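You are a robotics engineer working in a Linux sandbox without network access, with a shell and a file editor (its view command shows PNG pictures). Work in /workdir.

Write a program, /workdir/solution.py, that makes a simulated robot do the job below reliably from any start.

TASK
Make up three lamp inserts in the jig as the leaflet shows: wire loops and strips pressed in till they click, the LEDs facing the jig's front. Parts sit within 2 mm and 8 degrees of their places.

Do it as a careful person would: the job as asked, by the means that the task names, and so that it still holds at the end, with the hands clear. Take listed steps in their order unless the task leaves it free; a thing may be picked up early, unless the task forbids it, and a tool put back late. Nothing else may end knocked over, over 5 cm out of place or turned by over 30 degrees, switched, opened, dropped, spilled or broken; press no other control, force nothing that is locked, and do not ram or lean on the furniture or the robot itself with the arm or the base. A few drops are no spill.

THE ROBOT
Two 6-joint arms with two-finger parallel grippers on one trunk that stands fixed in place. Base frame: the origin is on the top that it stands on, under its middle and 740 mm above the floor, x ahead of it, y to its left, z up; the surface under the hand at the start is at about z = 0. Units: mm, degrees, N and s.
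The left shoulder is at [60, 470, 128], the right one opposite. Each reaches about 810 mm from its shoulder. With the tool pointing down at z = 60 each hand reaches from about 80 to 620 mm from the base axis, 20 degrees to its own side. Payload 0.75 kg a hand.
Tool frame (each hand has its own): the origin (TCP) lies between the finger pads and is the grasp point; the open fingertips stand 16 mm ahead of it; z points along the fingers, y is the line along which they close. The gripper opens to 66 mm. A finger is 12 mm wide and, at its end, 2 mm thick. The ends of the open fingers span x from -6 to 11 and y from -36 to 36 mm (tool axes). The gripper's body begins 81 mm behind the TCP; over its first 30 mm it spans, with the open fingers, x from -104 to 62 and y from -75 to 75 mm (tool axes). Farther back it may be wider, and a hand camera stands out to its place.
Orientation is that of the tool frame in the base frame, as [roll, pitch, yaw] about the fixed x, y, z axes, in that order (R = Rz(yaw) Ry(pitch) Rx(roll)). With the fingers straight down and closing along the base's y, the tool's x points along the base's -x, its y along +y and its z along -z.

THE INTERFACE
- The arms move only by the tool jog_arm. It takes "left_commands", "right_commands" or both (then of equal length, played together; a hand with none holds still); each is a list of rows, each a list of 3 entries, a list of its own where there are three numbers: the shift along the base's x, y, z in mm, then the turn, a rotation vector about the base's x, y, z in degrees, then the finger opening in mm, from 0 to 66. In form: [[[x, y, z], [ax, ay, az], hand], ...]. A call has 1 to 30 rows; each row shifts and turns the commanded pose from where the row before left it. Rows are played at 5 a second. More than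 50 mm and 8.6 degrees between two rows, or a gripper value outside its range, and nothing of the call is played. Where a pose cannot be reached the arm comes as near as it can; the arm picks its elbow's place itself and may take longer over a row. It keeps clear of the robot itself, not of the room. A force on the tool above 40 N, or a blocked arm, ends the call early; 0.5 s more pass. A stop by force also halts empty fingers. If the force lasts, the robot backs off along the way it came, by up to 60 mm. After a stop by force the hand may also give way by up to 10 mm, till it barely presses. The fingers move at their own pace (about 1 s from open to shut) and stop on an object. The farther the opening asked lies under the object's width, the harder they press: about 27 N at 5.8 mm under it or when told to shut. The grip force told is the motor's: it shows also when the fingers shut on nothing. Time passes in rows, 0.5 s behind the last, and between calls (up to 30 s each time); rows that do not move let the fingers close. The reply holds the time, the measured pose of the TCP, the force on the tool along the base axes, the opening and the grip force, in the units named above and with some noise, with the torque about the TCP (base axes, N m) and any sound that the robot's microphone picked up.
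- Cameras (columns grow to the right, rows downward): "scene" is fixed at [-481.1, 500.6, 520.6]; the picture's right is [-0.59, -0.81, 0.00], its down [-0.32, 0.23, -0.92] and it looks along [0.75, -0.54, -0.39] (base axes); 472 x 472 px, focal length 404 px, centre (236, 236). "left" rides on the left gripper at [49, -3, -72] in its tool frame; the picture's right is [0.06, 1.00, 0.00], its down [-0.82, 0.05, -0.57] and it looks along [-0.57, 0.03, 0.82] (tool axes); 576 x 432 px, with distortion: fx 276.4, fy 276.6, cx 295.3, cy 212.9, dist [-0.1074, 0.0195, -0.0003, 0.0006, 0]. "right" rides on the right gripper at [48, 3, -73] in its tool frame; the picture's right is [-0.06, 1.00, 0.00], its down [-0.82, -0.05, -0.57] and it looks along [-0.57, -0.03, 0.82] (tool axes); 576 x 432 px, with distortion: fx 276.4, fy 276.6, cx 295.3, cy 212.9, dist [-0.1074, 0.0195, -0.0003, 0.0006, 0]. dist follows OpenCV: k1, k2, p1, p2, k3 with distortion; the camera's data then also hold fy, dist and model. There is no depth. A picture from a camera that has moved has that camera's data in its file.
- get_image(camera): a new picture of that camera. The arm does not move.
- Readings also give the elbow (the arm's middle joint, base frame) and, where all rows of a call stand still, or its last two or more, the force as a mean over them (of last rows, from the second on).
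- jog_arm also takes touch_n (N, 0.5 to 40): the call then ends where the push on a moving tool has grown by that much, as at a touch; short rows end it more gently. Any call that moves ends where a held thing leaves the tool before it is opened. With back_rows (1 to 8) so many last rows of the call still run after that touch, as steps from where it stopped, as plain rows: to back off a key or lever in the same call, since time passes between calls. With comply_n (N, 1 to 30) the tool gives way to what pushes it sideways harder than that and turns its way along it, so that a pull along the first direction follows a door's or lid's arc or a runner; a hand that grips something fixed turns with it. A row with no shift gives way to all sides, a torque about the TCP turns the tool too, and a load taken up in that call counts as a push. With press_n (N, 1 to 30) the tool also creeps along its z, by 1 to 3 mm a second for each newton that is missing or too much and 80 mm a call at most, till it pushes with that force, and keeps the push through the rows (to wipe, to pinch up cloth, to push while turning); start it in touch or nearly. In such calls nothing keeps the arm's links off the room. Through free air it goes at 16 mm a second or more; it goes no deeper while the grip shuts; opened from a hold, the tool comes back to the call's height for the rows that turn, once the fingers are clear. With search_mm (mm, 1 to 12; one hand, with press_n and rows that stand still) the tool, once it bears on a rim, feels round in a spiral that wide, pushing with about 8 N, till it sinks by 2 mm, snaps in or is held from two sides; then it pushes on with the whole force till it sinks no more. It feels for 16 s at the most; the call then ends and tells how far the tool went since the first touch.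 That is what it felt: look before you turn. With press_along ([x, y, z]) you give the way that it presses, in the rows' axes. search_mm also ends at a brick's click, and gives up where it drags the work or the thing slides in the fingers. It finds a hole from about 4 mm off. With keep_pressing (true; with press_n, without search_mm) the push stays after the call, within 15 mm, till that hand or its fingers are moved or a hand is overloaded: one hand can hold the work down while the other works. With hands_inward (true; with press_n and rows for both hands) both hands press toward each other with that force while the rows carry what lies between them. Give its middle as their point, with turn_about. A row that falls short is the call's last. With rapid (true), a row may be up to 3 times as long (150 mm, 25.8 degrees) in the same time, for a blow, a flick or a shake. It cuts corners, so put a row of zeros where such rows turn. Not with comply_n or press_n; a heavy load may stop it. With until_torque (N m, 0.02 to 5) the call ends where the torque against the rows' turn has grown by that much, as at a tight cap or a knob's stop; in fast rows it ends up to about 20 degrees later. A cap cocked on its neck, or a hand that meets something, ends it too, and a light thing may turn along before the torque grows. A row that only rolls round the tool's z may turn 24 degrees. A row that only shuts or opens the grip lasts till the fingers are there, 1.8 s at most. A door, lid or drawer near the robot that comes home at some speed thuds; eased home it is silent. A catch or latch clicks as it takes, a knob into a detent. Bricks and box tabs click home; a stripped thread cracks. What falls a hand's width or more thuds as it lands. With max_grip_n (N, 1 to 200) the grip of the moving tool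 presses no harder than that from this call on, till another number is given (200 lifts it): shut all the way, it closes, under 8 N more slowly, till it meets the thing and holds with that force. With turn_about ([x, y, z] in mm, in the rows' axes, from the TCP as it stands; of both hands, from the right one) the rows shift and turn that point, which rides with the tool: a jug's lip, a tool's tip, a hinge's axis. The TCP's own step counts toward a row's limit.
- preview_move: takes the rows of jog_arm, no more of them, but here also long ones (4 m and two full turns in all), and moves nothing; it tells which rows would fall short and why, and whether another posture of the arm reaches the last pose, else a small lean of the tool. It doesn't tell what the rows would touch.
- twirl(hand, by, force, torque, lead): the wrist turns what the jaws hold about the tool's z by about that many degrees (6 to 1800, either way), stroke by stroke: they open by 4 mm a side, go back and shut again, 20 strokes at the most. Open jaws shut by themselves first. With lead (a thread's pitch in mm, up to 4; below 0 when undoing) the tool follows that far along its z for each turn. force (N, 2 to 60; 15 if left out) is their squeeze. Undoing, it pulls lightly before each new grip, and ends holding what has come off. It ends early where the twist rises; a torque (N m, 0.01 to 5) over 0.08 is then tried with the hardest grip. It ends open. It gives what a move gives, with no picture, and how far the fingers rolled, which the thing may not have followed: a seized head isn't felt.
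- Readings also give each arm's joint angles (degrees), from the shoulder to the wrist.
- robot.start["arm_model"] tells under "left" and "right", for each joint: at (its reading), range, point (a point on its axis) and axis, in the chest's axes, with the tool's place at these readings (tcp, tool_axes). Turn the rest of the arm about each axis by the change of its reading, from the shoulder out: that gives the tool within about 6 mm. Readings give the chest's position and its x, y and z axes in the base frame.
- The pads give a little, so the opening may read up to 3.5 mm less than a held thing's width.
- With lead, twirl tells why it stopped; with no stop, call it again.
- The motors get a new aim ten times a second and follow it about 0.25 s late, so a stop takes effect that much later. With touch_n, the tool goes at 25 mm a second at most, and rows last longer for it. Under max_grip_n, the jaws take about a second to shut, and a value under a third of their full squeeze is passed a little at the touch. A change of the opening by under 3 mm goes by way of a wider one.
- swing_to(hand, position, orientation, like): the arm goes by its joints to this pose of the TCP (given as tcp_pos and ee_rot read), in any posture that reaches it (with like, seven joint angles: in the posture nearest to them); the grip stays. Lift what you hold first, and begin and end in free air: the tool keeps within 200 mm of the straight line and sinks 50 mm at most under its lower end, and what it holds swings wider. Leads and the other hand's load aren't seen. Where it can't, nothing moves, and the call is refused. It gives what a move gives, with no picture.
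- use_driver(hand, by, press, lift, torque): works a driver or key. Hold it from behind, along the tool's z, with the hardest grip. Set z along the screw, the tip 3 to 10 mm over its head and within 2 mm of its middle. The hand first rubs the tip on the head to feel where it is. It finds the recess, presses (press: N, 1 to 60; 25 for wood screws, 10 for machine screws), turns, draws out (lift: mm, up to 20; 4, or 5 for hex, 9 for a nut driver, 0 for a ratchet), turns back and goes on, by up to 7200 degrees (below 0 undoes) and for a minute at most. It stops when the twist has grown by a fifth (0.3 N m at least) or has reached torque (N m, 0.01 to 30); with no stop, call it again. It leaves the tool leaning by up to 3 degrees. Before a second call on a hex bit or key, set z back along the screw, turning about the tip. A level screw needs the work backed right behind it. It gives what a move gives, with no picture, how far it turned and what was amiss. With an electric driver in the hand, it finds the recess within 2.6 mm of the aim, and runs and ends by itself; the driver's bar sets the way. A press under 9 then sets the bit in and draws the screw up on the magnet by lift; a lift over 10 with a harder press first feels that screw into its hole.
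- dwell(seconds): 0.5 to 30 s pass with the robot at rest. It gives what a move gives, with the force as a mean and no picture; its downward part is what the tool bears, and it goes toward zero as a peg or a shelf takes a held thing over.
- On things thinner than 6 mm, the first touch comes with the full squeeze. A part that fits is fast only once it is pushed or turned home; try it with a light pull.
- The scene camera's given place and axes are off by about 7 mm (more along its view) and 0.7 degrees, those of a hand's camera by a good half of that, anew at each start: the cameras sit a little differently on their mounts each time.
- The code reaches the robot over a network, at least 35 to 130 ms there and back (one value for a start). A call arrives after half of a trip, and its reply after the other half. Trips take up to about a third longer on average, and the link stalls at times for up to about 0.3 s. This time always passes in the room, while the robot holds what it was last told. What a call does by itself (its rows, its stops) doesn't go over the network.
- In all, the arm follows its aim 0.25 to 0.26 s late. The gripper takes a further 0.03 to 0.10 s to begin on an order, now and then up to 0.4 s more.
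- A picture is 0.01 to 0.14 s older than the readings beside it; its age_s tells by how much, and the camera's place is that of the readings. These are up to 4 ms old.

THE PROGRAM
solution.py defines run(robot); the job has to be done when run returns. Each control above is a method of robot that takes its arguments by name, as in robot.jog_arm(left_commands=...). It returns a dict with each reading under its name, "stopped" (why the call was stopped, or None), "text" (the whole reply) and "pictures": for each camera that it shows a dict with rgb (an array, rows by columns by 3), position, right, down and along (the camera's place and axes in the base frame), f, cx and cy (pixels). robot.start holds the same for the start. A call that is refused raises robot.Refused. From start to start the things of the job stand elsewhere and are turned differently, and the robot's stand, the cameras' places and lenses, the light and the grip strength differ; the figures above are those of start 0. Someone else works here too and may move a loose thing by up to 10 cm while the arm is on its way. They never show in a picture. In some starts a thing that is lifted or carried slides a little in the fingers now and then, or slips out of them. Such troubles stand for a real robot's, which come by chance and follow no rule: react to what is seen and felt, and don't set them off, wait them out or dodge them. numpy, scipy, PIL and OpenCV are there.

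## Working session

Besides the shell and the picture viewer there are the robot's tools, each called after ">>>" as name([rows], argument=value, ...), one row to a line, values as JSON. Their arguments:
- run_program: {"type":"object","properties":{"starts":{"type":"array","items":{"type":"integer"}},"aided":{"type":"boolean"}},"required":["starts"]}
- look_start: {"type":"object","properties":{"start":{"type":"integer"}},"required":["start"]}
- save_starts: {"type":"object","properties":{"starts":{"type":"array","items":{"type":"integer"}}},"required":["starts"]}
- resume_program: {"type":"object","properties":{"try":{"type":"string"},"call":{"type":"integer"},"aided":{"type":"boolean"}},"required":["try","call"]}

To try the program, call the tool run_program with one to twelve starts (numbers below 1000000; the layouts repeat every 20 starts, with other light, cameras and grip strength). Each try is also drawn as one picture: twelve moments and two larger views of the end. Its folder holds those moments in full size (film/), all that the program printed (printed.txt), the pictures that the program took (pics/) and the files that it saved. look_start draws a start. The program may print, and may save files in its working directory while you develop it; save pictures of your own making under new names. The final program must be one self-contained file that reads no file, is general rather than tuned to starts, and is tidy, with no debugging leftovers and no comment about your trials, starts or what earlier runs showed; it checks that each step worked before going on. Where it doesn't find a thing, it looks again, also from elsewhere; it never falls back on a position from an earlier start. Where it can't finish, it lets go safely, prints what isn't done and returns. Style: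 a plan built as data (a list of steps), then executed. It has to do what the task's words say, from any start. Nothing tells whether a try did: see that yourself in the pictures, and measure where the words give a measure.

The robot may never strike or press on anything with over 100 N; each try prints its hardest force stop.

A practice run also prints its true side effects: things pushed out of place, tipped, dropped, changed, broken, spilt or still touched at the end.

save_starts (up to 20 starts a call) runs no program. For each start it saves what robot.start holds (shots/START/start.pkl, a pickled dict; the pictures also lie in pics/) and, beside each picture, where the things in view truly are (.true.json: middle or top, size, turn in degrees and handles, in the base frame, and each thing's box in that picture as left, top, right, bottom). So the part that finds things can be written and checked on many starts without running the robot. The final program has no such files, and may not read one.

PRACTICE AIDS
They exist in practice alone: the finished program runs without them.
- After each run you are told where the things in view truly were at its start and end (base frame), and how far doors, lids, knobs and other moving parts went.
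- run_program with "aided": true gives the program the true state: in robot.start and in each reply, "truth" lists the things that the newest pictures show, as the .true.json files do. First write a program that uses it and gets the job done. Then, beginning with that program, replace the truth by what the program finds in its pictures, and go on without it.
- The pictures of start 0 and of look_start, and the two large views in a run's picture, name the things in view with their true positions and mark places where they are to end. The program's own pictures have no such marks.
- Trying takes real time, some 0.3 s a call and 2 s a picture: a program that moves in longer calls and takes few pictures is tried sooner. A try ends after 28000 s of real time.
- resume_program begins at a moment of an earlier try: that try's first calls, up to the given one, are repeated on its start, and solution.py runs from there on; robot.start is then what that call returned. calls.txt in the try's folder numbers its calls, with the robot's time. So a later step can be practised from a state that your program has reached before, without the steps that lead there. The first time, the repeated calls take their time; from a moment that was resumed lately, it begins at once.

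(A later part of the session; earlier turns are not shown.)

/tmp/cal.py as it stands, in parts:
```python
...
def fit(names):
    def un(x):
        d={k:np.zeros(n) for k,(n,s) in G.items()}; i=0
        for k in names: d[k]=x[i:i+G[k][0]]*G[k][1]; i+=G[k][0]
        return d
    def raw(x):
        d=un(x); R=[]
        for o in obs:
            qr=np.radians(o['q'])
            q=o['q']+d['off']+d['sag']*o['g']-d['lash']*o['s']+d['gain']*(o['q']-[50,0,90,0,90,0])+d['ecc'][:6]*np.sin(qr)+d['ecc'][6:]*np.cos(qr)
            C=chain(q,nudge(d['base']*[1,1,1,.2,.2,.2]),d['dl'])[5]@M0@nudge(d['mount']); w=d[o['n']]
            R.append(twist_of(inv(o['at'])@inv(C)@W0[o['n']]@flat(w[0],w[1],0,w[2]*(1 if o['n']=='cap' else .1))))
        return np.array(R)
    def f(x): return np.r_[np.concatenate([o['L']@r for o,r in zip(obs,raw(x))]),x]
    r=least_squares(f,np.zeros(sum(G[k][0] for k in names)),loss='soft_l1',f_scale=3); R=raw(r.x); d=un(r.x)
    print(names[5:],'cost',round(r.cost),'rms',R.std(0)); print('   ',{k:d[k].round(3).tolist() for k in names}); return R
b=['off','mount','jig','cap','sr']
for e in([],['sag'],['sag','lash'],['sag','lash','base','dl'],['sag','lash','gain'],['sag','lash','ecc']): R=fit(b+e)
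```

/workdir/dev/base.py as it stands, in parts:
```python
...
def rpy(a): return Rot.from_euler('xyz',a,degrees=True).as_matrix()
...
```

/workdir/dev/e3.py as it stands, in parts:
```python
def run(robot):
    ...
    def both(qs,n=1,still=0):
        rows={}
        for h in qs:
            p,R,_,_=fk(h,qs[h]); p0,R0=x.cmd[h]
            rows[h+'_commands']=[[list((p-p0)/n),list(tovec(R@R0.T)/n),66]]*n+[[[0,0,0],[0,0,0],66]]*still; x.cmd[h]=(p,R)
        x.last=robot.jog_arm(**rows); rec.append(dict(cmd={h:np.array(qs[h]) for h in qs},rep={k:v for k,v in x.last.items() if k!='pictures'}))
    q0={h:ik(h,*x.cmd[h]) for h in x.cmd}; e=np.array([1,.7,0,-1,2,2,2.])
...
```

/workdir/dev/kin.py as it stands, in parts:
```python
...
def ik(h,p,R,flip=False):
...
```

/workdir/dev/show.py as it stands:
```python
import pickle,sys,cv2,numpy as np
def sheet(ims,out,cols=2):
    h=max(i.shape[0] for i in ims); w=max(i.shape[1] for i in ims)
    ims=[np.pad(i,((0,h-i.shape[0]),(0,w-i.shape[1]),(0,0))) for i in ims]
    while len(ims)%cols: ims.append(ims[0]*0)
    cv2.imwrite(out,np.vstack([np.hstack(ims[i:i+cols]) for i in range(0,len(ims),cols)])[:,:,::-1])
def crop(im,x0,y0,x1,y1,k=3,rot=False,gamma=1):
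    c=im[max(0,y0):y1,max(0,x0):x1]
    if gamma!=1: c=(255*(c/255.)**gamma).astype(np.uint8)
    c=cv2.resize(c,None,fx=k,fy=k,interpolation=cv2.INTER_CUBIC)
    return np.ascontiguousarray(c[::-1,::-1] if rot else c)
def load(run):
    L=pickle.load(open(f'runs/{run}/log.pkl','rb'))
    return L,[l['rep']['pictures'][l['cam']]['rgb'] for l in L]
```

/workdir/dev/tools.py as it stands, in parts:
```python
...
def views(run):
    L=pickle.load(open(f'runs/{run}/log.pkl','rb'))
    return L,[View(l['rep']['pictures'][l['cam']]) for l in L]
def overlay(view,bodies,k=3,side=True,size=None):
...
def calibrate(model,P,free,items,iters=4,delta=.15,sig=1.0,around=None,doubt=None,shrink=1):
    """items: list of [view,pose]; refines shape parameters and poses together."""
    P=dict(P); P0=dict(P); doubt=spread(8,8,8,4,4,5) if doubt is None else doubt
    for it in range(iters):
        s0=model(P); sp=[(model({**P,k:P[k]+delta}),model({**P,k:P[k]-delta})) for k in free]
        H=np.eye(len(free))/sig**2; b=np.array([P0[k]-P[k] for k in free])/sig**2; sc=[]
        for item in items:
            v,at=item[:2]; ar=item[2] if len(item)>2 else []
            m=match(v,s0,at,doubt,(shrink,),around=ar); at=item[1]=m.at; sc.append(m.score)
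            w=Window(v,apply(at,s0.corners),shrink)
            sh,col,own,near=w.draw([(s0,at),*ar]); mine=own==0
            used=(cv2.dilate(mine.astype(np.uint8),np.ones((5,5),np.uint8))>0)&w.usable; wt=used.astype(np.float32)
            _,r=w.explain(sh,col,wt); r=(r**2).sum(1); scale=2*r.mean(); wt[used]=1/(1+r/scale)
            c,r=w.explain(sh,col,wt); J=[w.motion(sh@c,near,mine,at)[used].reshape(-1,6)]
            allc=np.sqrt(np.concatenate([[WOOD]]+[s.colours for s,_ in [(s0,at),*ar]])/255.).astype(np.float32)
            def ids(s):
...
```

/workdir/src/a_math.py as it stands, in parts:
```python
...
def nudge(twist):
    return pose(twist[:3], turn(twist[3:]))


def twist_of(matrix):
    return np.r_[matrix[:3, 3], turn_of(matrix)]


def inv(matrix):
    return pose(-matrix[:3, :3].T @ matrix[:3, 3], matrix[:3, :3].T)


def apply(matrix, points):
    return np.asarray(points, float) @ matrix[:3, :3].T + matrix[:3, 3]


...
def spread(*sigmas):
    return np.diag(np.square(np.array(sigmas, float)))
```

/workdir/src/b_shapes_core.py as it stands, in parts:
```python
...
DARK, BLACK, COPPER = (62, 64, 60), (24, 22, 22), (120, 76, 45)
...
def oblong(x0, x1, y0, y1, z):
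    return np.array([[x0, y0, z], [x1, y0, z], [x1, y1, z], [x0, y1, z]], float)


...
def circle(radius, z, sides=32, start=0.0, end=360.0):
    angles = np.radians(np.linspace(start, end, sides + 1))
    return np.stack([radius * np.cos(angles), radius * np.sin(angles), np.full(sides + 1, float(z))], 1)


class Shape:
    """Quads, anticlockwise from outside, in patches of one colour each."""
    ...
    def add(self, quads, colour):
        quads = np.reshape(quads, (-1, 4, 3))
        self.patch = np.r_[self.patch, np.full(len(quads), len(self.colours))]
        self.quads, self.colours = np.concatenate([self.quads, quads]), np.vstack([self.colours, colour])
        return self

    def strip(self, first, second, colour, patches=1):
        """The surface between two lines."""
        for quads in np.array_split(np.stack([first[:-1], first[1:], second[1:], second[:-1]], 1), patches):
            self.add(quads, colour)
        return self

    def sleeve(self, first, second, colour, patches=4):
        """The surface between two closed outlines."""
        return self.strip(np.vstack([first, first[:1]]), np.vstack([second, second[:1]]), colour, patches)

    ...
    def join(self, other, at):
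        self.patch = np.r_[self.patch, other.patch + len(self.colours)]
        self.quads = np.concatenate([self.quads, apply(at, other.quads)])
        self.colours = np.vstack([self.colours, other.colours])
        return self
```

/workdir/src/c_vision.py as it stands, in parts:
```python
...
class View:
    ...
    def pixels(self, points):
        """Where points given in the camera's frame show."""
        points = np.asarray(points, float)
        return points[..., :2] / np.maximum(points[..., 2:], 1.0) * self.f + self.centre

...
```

>>> run_program(starts=[4], aided=true)

```text
start 4: the program ran to its end; ended at 144 s after 154 calls; force stops 0; side effects: none; picture: runs/006_start4/film.png
truly, at the start (base frame, mm): switch cap middle [346.0, 219.0, 11.0], turned 146.0 degrees; switch cap middle [241.0, 549.0, 11.0], turned 97.0 degrees; switch cap middle [140.0, 122.0, 11.0], turned -55.0 degrees; wire loop middle [239.0, -79.0, 24.0], turned -90.0 degrees; wire loop middle [239.0, -124.0, 24.0], turned -90.0 degrees; light strip middle [367.0, 498.0, 156.0], turned 180.0 degrees; wire loop middle [239.0, -169.0, 24.0], turned -90.0 degrees; wire loop middle [291.0, -79.0, 24.0], turned -90.0 degrees; light strip middle [367.0, 440.0, 156.0], turned 180.0 degrees; wire loop middle [291.0, -124.0, 24.0], turned -90.0 degrees; wire loop middle [291.0, -171.0, 24.0], turned -90.0 degrees; light strip middle [367.0, 382.0, 156.0], turned 180.0 degrees; insert leaflet middle [518.0, 5.0, 133.0], turned -98.0 degrees; led stick middle [357.0, -382.0, 44.0], turned -90.0 degrees; battery middle [313.0, -382.0, 35.0], turned -90.0 degrees; white knob middle [220.0, -360.0, 8.0], turned -90.0 degrees
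truly, at the end (base frame, mm): switch cap middle [346.0, 219.0, 11.0], turned 146.0 degrees; switch cap middle [241.0, 549.0, 11.0], turned 97.0 degrees; switch cap middle [140.0, 122.0, 11.0], turned -55.0 degrees; wire loop middle [239.0, -79.0, 24.0], turned -90.0 degrees; wire loop middle [239.0, -124.0, 24.0], turned -90.0 degrees; light strip middle [367.0, 498.0, 156.0], turned 180.0 degrees; wire loop middle [239.0, -169.0, 24.0], turned -90.0 degrees; wire loop middle [291.0, -79.0, 24.0], turned -90.0 degrees; light strip middle [367.0, 440.0, 156.0], turned 180.0 degrees; wire loop middle [291.0, -124.0, 24.0], turned -90.0 degrees; light strip middle [367.0, 382.0, 156.0], turned 180.0 degrees; white knob middle [220.0, -360.0, 8.0], turned -90.0 degrees; black knob middle [220.0, -420.0, 8.0], turned -90.0 degrees; battery middle [313.0, -382.0, 35.0], turned -90.0 degrees; led stick middle [357.0, -382.0, 44.0], turned -90.0 degrees; battery middle [313.0, -430.0, 35.0], turned -90.0 degrees
 []
left t 98.0 cmd [170. 280. 130.] err [0.2 0.7 3.6] [-0.32 -0.1   0.33] F [3.3, -2.9, -0.1] w 8.0 None []
left t 99.8 cmd [170. 280. 130.] err [0.2 0.9 3.5] [-0.27 -0.22  0.28] F [3.1, -4.0, -0.2] w 2.9 None []
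left t 101.2 cmd [170. 280. 130.] err [0.  0.8 3.5] [-0.32 -0.1   0.33] F [2.5, -4.5, 0.4] w 0.0 None []
left t 103.2 cmd [170. 280. 130.] err [0.  1.  3.5] [-0.27 -0.22  0.38] F [4.0, -2.5, -0.7] w 40.0 None []
left t 106.4 cmd [230. 200. 150.] err [-1.9  0.4  0.9] [0.39 1.55 0.09] F [1.9, -5.5, 0.2] w 65.9 None []
right t 109.8 cmd [230.   0. 120.] err [ 1.1 -4.  -0.5] [-0.49  1.6  -0.71] F [-3.8, -10.1, -1.4] w 30.0 None []
left t 111.3 cmd [230. 110. 105.] err [0.8 1.8 6. ] [-0.4   0.92 -0.37] F [1.5, -0.6, 3.2] w 65.9 None []
left t 112.9 cmd [230. 200. 150.] err [-4.3  2.3 -3.3] [ 0.6   2.03 -0.53] F [-0.7, -0.3, -4.9] w 65.9 None []
right t 116.3 cmd [230.   0. 120.] err [ 2.5 -1.6 -3.7] [-0.4 -0.2 -0. ] F [1.0, 1.9, -0.1] w 30.0 None []
left t 117.8 cmd [230. 110. 105.] err [1.3 1.5 4.1] [-0.4   1.14 -0.47] F [1.5, -0.8, 4.1] w 65.9 None []
left t 119.5 cmd [230. 200. 150.] err [-4.1  3.  -2.7] [ 0.3   1.84 -0.49] F [-1.0, 1.2, -4.9] w 65.9 None []
right t 121.6 cmd [230.   0. 120.] err [-0.9 -0.6 -4.2] [ 0.    0.57 -0.3 ] F [0.8, 2.0, 0.5] w 30.0 None []
left t 123.2 cmd [230. 110. 105.] err [-0.7  0.2  5.6] [-0.4   0.92 -0.37] F [0.2, 0.4, 3.0] w 65.9 None []
right t 125.0 cmd [230.   0. 120.] err [-0.9 -0.8 -4.1] [ 0.    0.57 -0.1 ] F [-0.4, 2.5, -0.5] w 0.0 None []
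left t 127.0 cmd [230. 280. 150.] err [-1.8 -1.8  3.6] [-0.7   1.54 -0.12] F [4.0, -3.7, 1.2] w 65.9 None []
right t 129.2 cmd [230.   0. 150.] err [  1.2  -1.5 -10. ] [-1.  -0.1  0.3] F [1.7, 2.0, -1.4] w 65.9 None []
left t 130.9 cmd [230. 250. 200.] err [-0.3 -1.   5. ] [-0.2   1.09 -0.8 ] F [4.4, -2.8, 2.9] w 65.9 None []
right t 134.4 cmd [230.   0. 150.] err [-2.5 -1.  -1.1] [-0.6   1.7  -0.31] F [-4.4, -8.4, -2.3] w 65.9 None []
right t 137.5 cmd [ 150. -250.  130.] err [1.4 1.3 5. ] [ 0.56 -0.22  0.09] F [3.2, 5.5, 0.6] w 65.9 None []
right t 138.8 cmd [ 150. -250.  130.] err [1.3 1.2 5. ] [ 0.56 -0.22  0.09] F [2.6, 5.2, -0.7] w 65.9 None []
right t 140.6 cmd [ 150. -250.  130.] err [1.1 0.8 5.1] [ 0.44 -0.16 -0.07] F [0.9, 1.7, -0.6] w 36.0 None []
right t 142.5 cmd [ 150. -250.  130.] err [1.  1.2 4.9] [ 0.49 -0.03 -0.21] F [2.7, 4.8, -0.3] w 16.0 None []
right t 144.1 cmd [ 150. -250.  130.] err [1.1 1.3 4.8] [ 0.61 -0.1  -0.35] F [3.3, 3.5, -0.8] w 0.0 None []
```

```bash
cd /workdir; ls runs; cat > /tmp/t.py <<'E'
exec(open('dev/base.py').read()); exec(open('dev/kin.py').read()); exec(open('dev/show.py').read())
import glob
run=sorted(glob.glob('runs/*'))[-1]
rec=pickle.load(open(run+'/rec.pkl','rb'))
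im=np.full((900,1500,3),255,np.uint8)
for r,h in enumerate(('left','right')):
    C=np.array([x['cmd'][h] for x in rec]); Q=np.array([ik(h,x['rep'][h+'_tcp_pos'],rpy(x['rep'][h+'_ee_rot'])) for x in rec]); J=np.array([x['rep'][h+'_joint angles'] for x in rec])
    print(h,C[41],'ik-joint',(Q-J).mean(0),(Q-J).std(0))
    for k,j in enumerate((0,1,3,4,5,6)):
        o=np.array([k%3*500,r*450+k//3*225+112]); sc=50 if k<3 else 25
        for A,c in((C,(0,0,0)),(Q,(255,0,0))):
            cv2.polylines(im,[np.stack([np.arange(len(C))*4.8,-(A[:,j]-C[41,j])*sc],1).astype(int)+o],False,c,1)
    print('down',(Q-C)[12:21].mean(0),'up',(Q-C)[32:41].mean(0))
cv2.imwrite('view/a.png',im)
print([x['rep']['time_s'] for x in rec[:5]])
L,I=load(run[5:]); print([(i,l['cam'],l['tag'],l['last']['left_gripper_width']) for i,l in enumerate(L)])
sheet([crop(I[i],0,0,576,480,1,False,.55) for i in (0,2,4,7,8,9,10,12,14)],'view/b.png',3)
E
python3 /tmp/t.py
```

```text
002_start1
003_start0
004_start4
005_start4
006_start4
left [ 56.58  -8.23   0.   119.09  -3.29  59.59  18.01] ik-joint [ 0.01 -0.09  0.    0.11 -0.02 -0.06  0.06] [0.03 0.04 0.   0.04 0.05 0.05 0.06]
down [-0.17  0.04  0.   -0.26  1.07  0.36 -0.79] up [-0.54 -0.85  0.    0.74  0.51  0.16 -0.86]
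right [ 60.31  12.42   0.   100.55  -0.2   42.03   0.42] ik-joint [ 0.   -0.09  0.    0.12 -0.01 -0.07  0.06] [0.03 0.04 0.   0.05 0.06 0.05 0.08]
down [-0.32  0.69  0.   -0.27  2.35  0.79 -1.99] up [-0.85 -0.67  0.    0.92  1.64  0.19 -2.01]
[5.5, 6.2, 7.0, 7.8, 8.5]
[(0, 'left', 'fing', 65.9), (1, 'left', 'fing', 50.0), (2, 'left', 'fing', 36.0), (3, 'left', 'fing', 23.9), (4, 'left', 'fing', 16.0), (5, 'left', 'fing', 8.0), (6, 'left', 'fing', 2.9), (7, 'left', 'fing', 0.0), (8, 'left', 'other', 65.9), (9, 'left', 'other', 65.9), (10, 'left', 'other', 65.9), (11, 'left', 'other', 65.9), (12, 'left', 'other', 65.9), (13, 'scene', '', 65.9), (14, 'left', 'other', 65.9), (15, 'scene', '', 65.9), (16, 'right', 'fing', 65.9), (17, 'right', 'fing', 65.9), (18, 'right', 'fing', 65.9), (19, 'right', 'fing', 65.9)]
```

View /workdir/view/a.png

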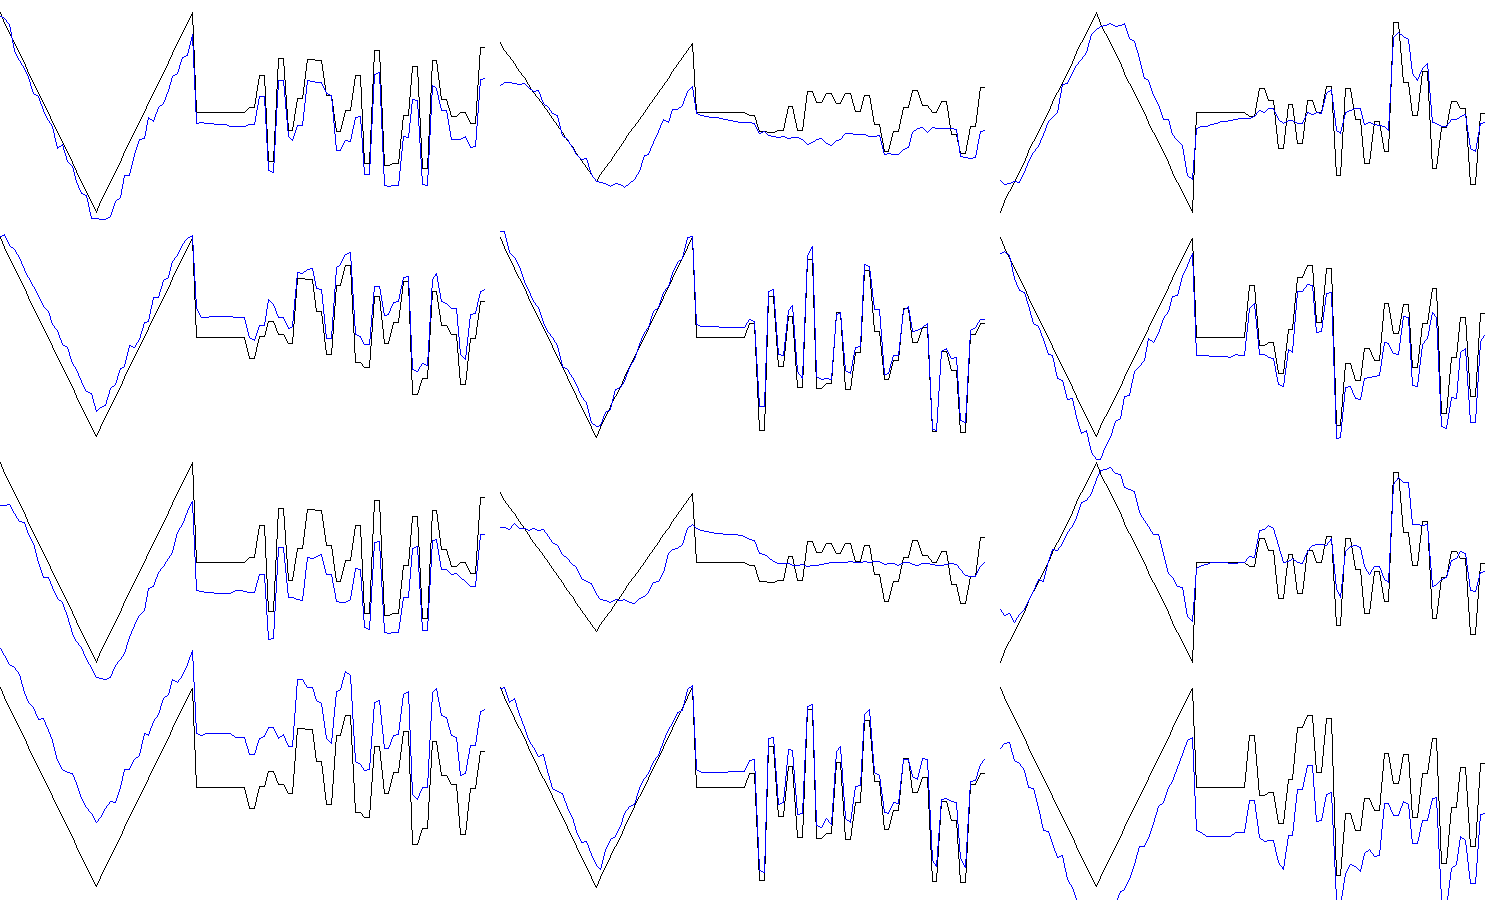

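View /workdir/view/b.png

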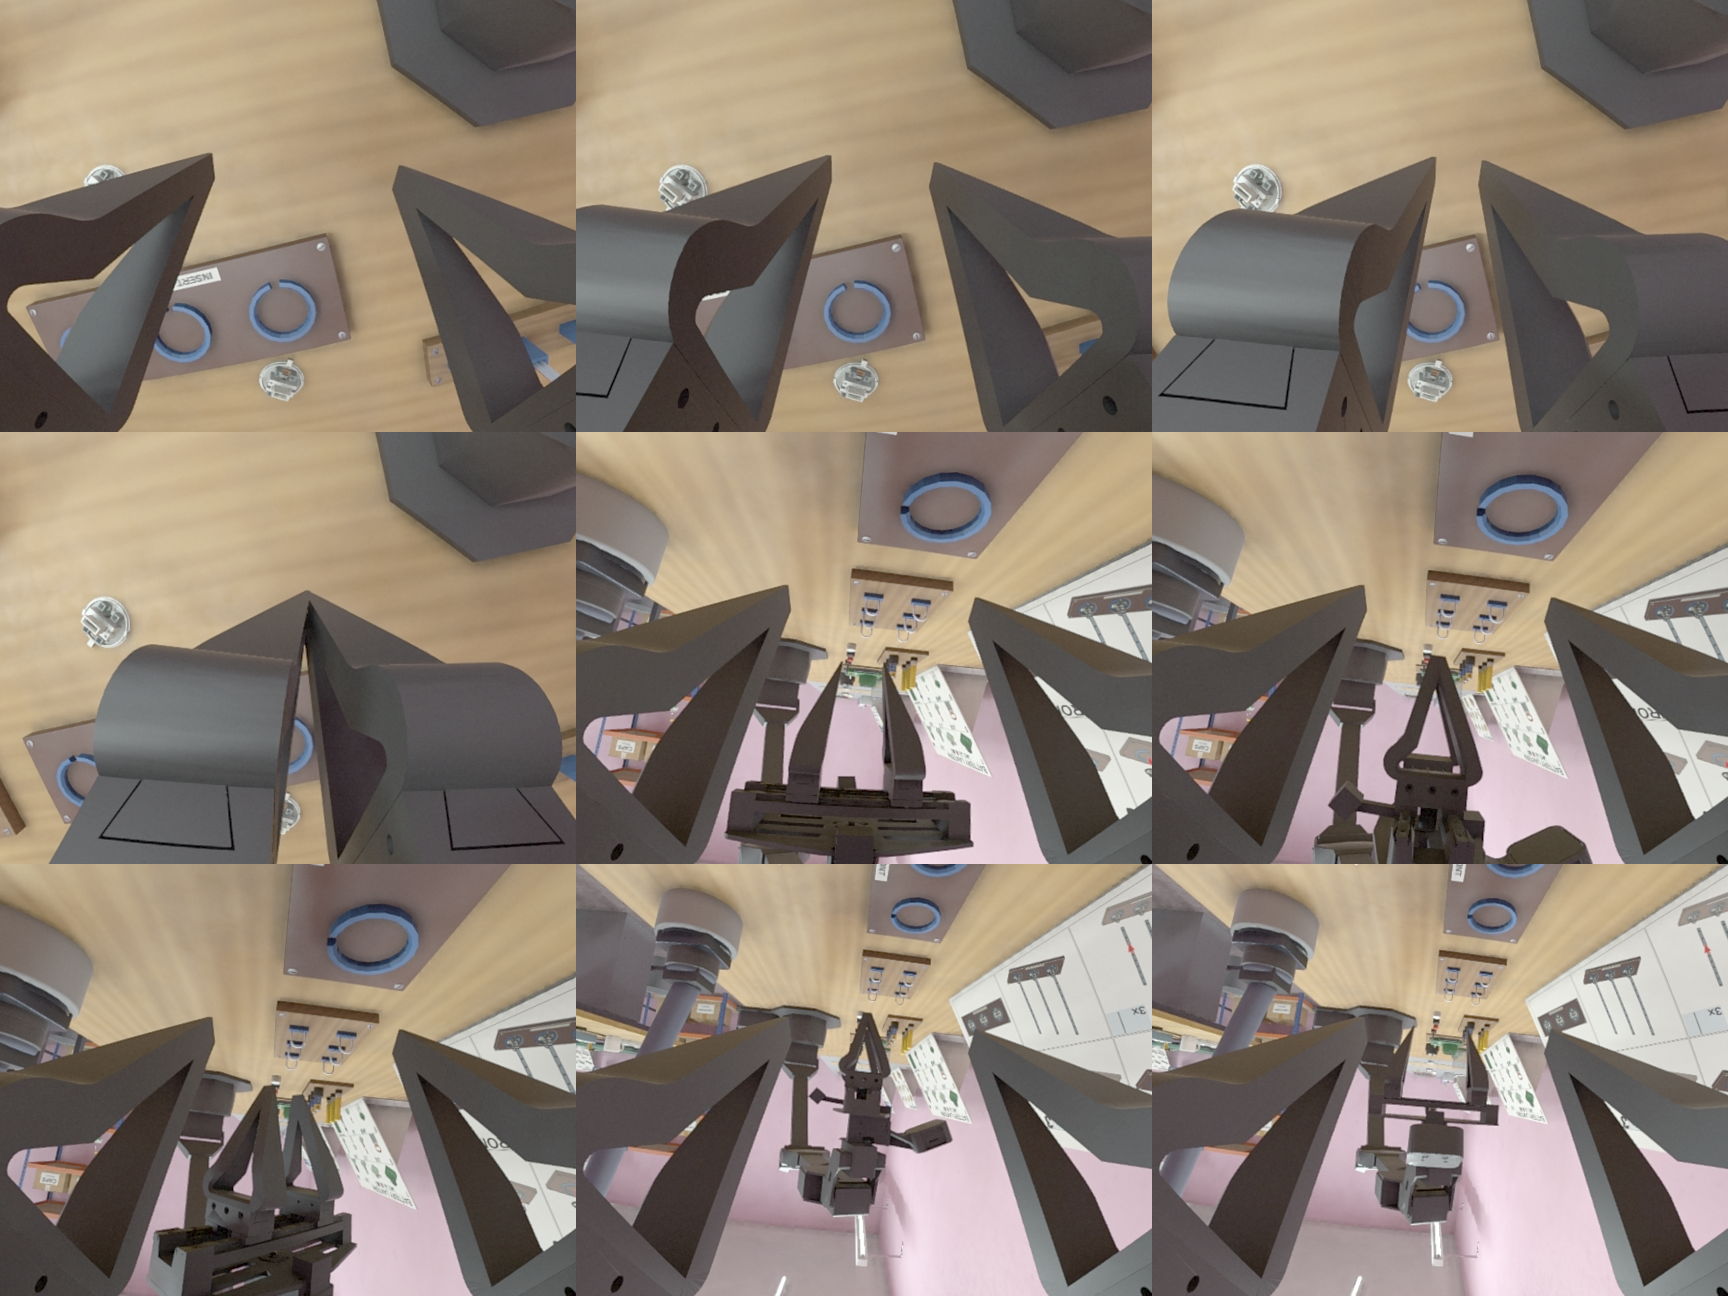

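```bash
cd /workdir; cat >> dev/models.py <<'E'
FINP=dict(zt=16,xa=-4.5,xb=5,t=1.6,xa2=-22,xb2=22,yi=1.5,yo=17,hz=4,hx=0.5,hw=4.5,kx=22,kz=-50,kr=7,ky=17)
def finger_model(p,opening):
    g=type('o',(),p); s=Shape(); z2=-45
    for sg in(1,-1):
        f=Shape()
        tip=oblong(g.xa,g.xb,0,g.t,g.zt); root=oblong(g.xa2,g.xb2,g.yi,g.yo,z2)
        f.add(tip,BLACK).sleeve(root,tip,BLACK)
        yy=lambda z:g.yi*(g.zt-z)/(g.zt-z2)-.05
        f.add([[g.hx,yy(g.hz),g.hz],[g.hx,yy(g.hz),g.hz],[g.xa2+g.hw,yy(z2),z2],[g.xb2-g.hw,yy(z2),z2]],(8,8,8))
        c=circle(g.kr,0,12)[::-1]; a=np.stack([c[:,0]+g.kx,c[:,2]+g.yi,c[:,1]+g.kz],1)
        f.strip(a,a+Y*(g.ky-g.yi),BLACK,3).strip(a*0+[g.kx,g.yi,g.kz],a,BLACK)
        f.sleeve(oblong(-22,22,g.yi+.5,g.ky,-85),oblong(g.xa2,g.xb2,g.yi,g.ky,z2),BLACK)
        f.quads=f.quads+Y*opening/2
        if sg<0: f.quads=(f.quads*[1,-1,1])[:,::-1]
        s.join(f,np.eye(4))
    return s
E
cat >> /tmp/cal.py <<'E'
E
cat > /tmp/t.py <<'E'
src=open('/tmp/cal.py').read().replace("for e in([],['sag'],['sag','lash'],['sag','lash','base','dl'],['sag','lash','gain'],['sag','lash','ecc']): R=fit(b+e)","").replace("return R\n","return d\n")
exec(src); d=fit(b+['sag']); M=M0@nudge(d['mount']); print(M,M0); pickle.dump(M,open('dev/mount4.pkl','wb'))
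L,V=views('006_start4'); ims=[]
for i in (0,2,4,7):
    v=V[i]; s=finger_model(FINP,L[i]['last']['left_gripper_width'])
    ims.append(overlay(v,[(s,inv(M))],k=1.3,side=False))
    v.image=v.image**.6
for i in(2,7):
    ims.append(crop(L[i]['rep']['pictures']['left']['rgb'],200,140,412,280,4,False,.45))
sheet(ims,'view/a.png',2)
E
export OMP_NUM_THREADS=1 OPENBLAS_NUM_THREADS=1; time python3 /tmp/t.py
```

```text
mount scatter [-0.17 -0.45 -0.34 -0.03 -0.01 -0.04] [0.37 0.34 0.35 0.07 0.06 0.06]
dq [-0.06 -0.14  0.19  0.08 -0.05 -0.07] [0.05 0.07 0.08 0.12 0.08 0.1 ]
['sag'] cost 152 rms [0.2  0.17 0.24 0.17 0.51 0.1 ]
    {'off': [-0.18, -0.213, 0.071, 0.698, -0.702, 1.639], 'mount': [-4.215, 0.056, 0.362, 0.087, 0.593, -0.932], 'jig': [2.259, 0.355, -0.153], 'cap': [0.564, 2.907, -0.052], 'sr': [0.218, -0.226, -0.025], 'sag': [0.0, 0.004, 0.015, 0.257, 0.109, 0.132]}
[[  0.08  -0.82  -0.57  47.12]
 [  1.     0.07   0.04  -6.66]
 [  0.    -0.57   0.82 -73.47]
 [  0.     0.     0.     1.  ]] [[  0.06  -0.82  -0.57  47.62]
 [  1.     0.05   0.03  -2.47]
 [  0.    -0.57   0.82 -73.73]
 [  0.     0.     0.     1.  ]]/tmp/t.py:7: RuntimeWarning: invalid value encountered in power
  v.image=v.image**.6

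real	0m4.272s
user	0m3.948s
sys	0m0.267s
```

View /workdir/view/a.png

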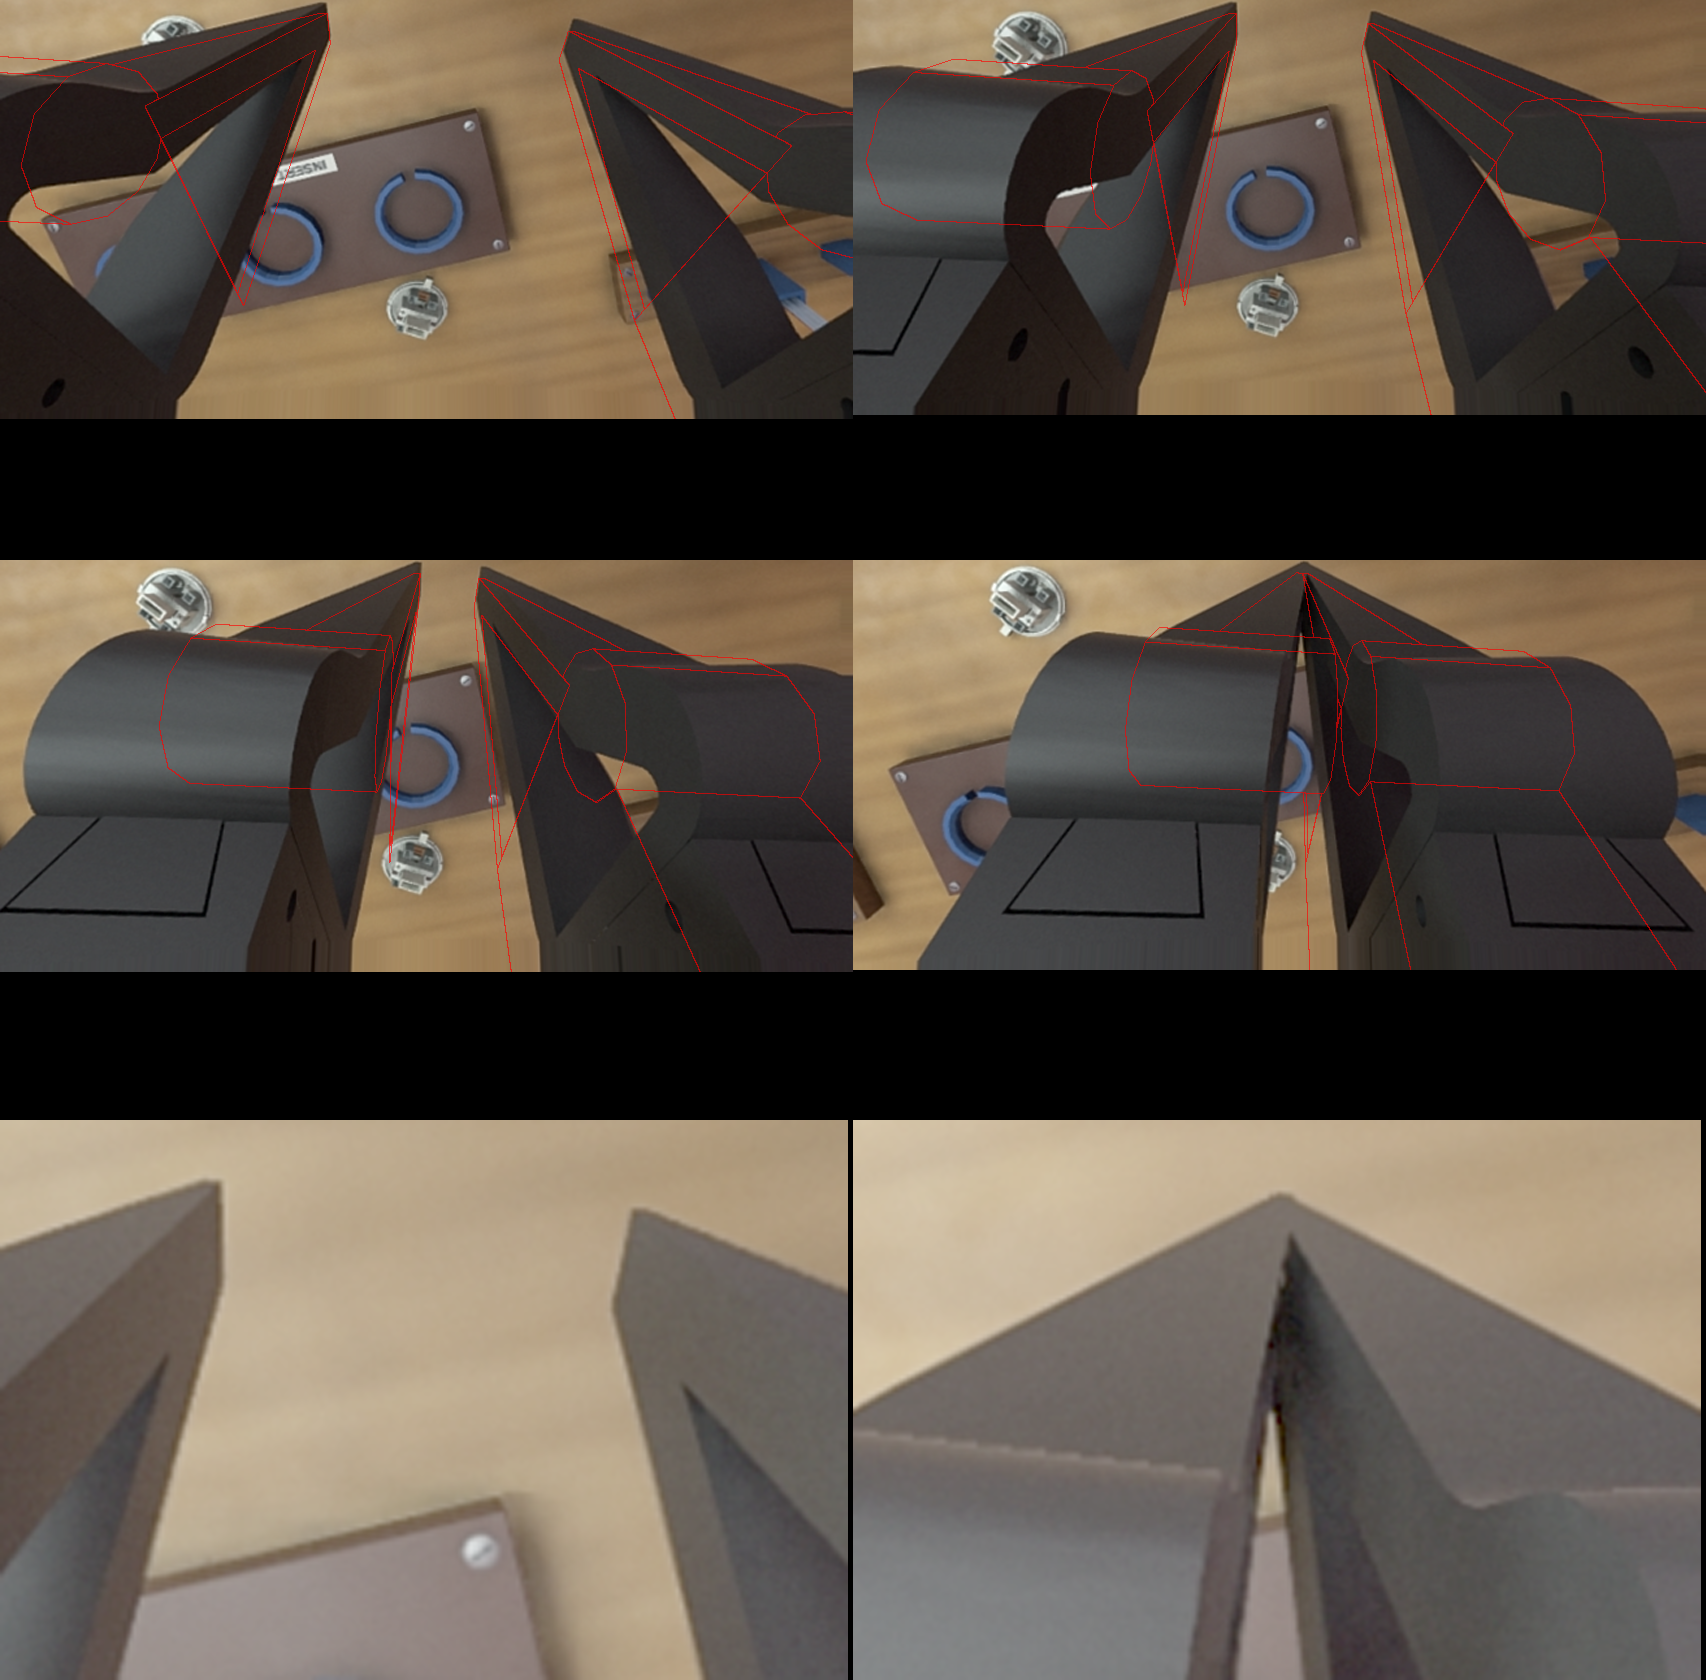

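```bash
cd /workdir; cat >> dev/models.py <<'E'
FINP=dict(zt=16,xa=-4.5,xb=5.8,t=.8,xa1=-12.5,xb1=14,yi1=1.2,yo1=11,xa2=-22,xb2=24,yi=3,yo=22,hz=2,hx=0.5,hw=3,kx=23,kz=-55,kr=8.5,ky=23,y0=0,y0b=0)
def finger_model(p,opening):
    g=type('o',(),p); s=Shape(); z1=-14; z2=-55
    for sg in(1,-1):
        f=Shape()
        tip=oblong(g.xa,g.xb,g.y0,g.t,g.zt); tip[1,1]=g.y0b; mid=oblong(g.xa1,g.xb1,g.yi1,g.yo1,z1); root=oblong(g.xa2,g.xb2,g.yi,g.yo,z2)
        f.add(tip,BLACK).sleeve(mid,tip,BLACK).sleeve(root,mid,BLACK)
        c=circle(g.kr,0,12)[::-1]; a=np.stack([c[:,0]+g.kx,c[:,2]+g.yi,c[:,1]+g.kz],1)
        f.strip(a,a+Y*(g.ky-g.yi),BLACK,3).strip(a*0+[g.kx,g.yi,g.kz],a,BLACK)
        f.sleeve(oblong(-22,22,g.yi+.5,g.ky,-75),oblong(g.xa2,g.xb2,g.yi,g.ky,z2),BLACK)
        f.quads=f.quads+Y*opening/2
        if sg<0: f.quads=(f.quads*[1,-1,1])[:,::-1]
        s.join(f,np.eye(4))
    return s
E
sed -i 's/        s0=model(P); sp=\[.*$/        pass/; s/            v,at=item\[:2\]; ar=item\[2\] if len(item)>2 else \[\]/            v,at=item[:2]; ar=item[2] if len(item)>2 else []; ex=item[3:]\n            if ex or item is items[0]: s0=model(P,*ex); sp=[(model({**P,k:P[k]+delta},*ex),model({**P,k:P[k]-delta},*ex)) for k in free]/' dev/tools.py
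cat > /tmp/t.py <<'E'
exec(open('dev/tools.py').read())
M=pickle.load(open('dev/mount4.pkl','rb'))
L,V=views('006_start4'); items=[]
for i in range(8):
    v=V[i]; w=L[i]['last']['left_gripper_width']; m=np.zeros(v.usable.shape,np.uint8)
    for sg in(1,-1): cv2.circle(m,tuple(v.pixels(apply(inv(M),[0,sg*w/2,12])).astype(int).tolist()),62,1,-1)
    v.usable&=m>0; items.append([v,inv(M),[],w])
import builtins
om=match
match=lambda v,s,at,d,sh,around=(): om(v,s,inv(M),d,sh,around,rounds=1)
P=calibrate(finger_model,FINP,['zt','xa','xb','t','xa1','xb1','yi1','yo1','y0','y0b'],items,6,doubt=spread(.02,.02,.02,.01,.01,.01))
match=om
for v,at,_,w in items:
    m=match(v,finger_model(P,w),inv(M),spread(3,3,3,.4,.4,.4),(2,1)); print(w,twist_of(M@m.at),m.score,np.sqrt(np.diag(np.linalg.inv(m.information+np.linalg.inv(spread(3,3,3,.4,.4,.4))))))
ims=[overlay(V[i],[(finger_model(P,items[i][3]),inv(M))],k=1.2,side=False) for i in (0,2,4,7)]
sheet(ims,'view/a.png',2)
E
export OMP_NUM_THREADS=1 OPENBLAS_NUM_THREADS=1; time python3 /tmp/t.py
```

```text
0 0.045 [0.01 0.03 0.05 0.07 0.07 0.09 0.02 0.02]
1 0.159 [0.27 0.24 0.2  0.17 0.13 0.18 0.04 0.04]
2 0.227 [0.35 0.31 0.28 0.25 0.24 0.26 0.09 0.04]
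3 0.243 [0.38 0.33 0.28 0.26 0.25 0.28 0.13 0.05]
4 0.253 [0.39 0.35 0.28 0.26 0.25 0.29 0.14 0.07]
5 0.263 [0.39 0.36 0.28 0.26 0.26 0.3  0.16 0.09]
{'zt': 16.11, 'xa': -2.18, 'xb': 6.13, 't': 0.49, 'xa1': -12.47, 'xb1': 14.2, 'yi1': 2.36, 'yo1': 10.88, 'xa2': -22, 'xb2': 24, 'yi': 3, 'yo': 22, 'hz': 2, 'hx': 0.5, 'hw': 3, 'kx': 23, 'kz': -55, 'kr': 8.5, 'ky': 23, 'y0': -0.37, 'y0b': -0.17}
sd {'zt': 0.25, 'xa': 0.26, 'xb': 0.18, 't': 0.45, 'xa1': 0.29, 'xb1': 0.07, 'yi1': 0.05, 'yo1': 0.21, 'y0': 0.06, 'y0b': 0.1}
65.9 [ 1.54  0.4   0.6   0.34  0.54 -0.45] 0.610172688961029 [0.07 0.1  0.2  0.26 0.27 0.17]
50.0 [ 1.61  0.43  0.58  0.36  0.86 -0.26] 0.697138786315918 [0.07 0.07 0.21 0.24 0.23 0.18]
36.0 [ 1.84  0.38  0.2   0.21  0.81 -0.21] 0.7328534722328186 [0.09 0.05 0.26 0.19 0.21 0.17]
23.9 [ 2.45  0.31 -1.06  0.22  0.8   0.06] 0.7862790822982788 [0.12 0.04 0.31 0.2  0.17 0.23]
16.0 [ 2.62  0.23 -1.32  0.01  0.55  0.13] 0.7870851755142212 [0.19 0.04 0.46 0.19 0.17 0.26]
8.0 [ 3.63 -0.03 -3.49 -0.39  0.5   0.05] 0.7861795425415039 [0.33 0.05 0.8  0.12 0.15 0.19]
2.9 [ 4.11 -0.23 -4.37 -0.41  0.32 -0.  ] 0.48663729429244995 [0.25 0.06 0.64 0.13 0.19 0.22]
0.0 [-0.32  0.2  -0.17 -0.28 -0.09 -0.02] 0.14421182870864868 [0.75 0.18 1.35 0.28 0.33 0.38]
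real	1m19.:00s
user	1m16.742s
sys	0m3.542s
```

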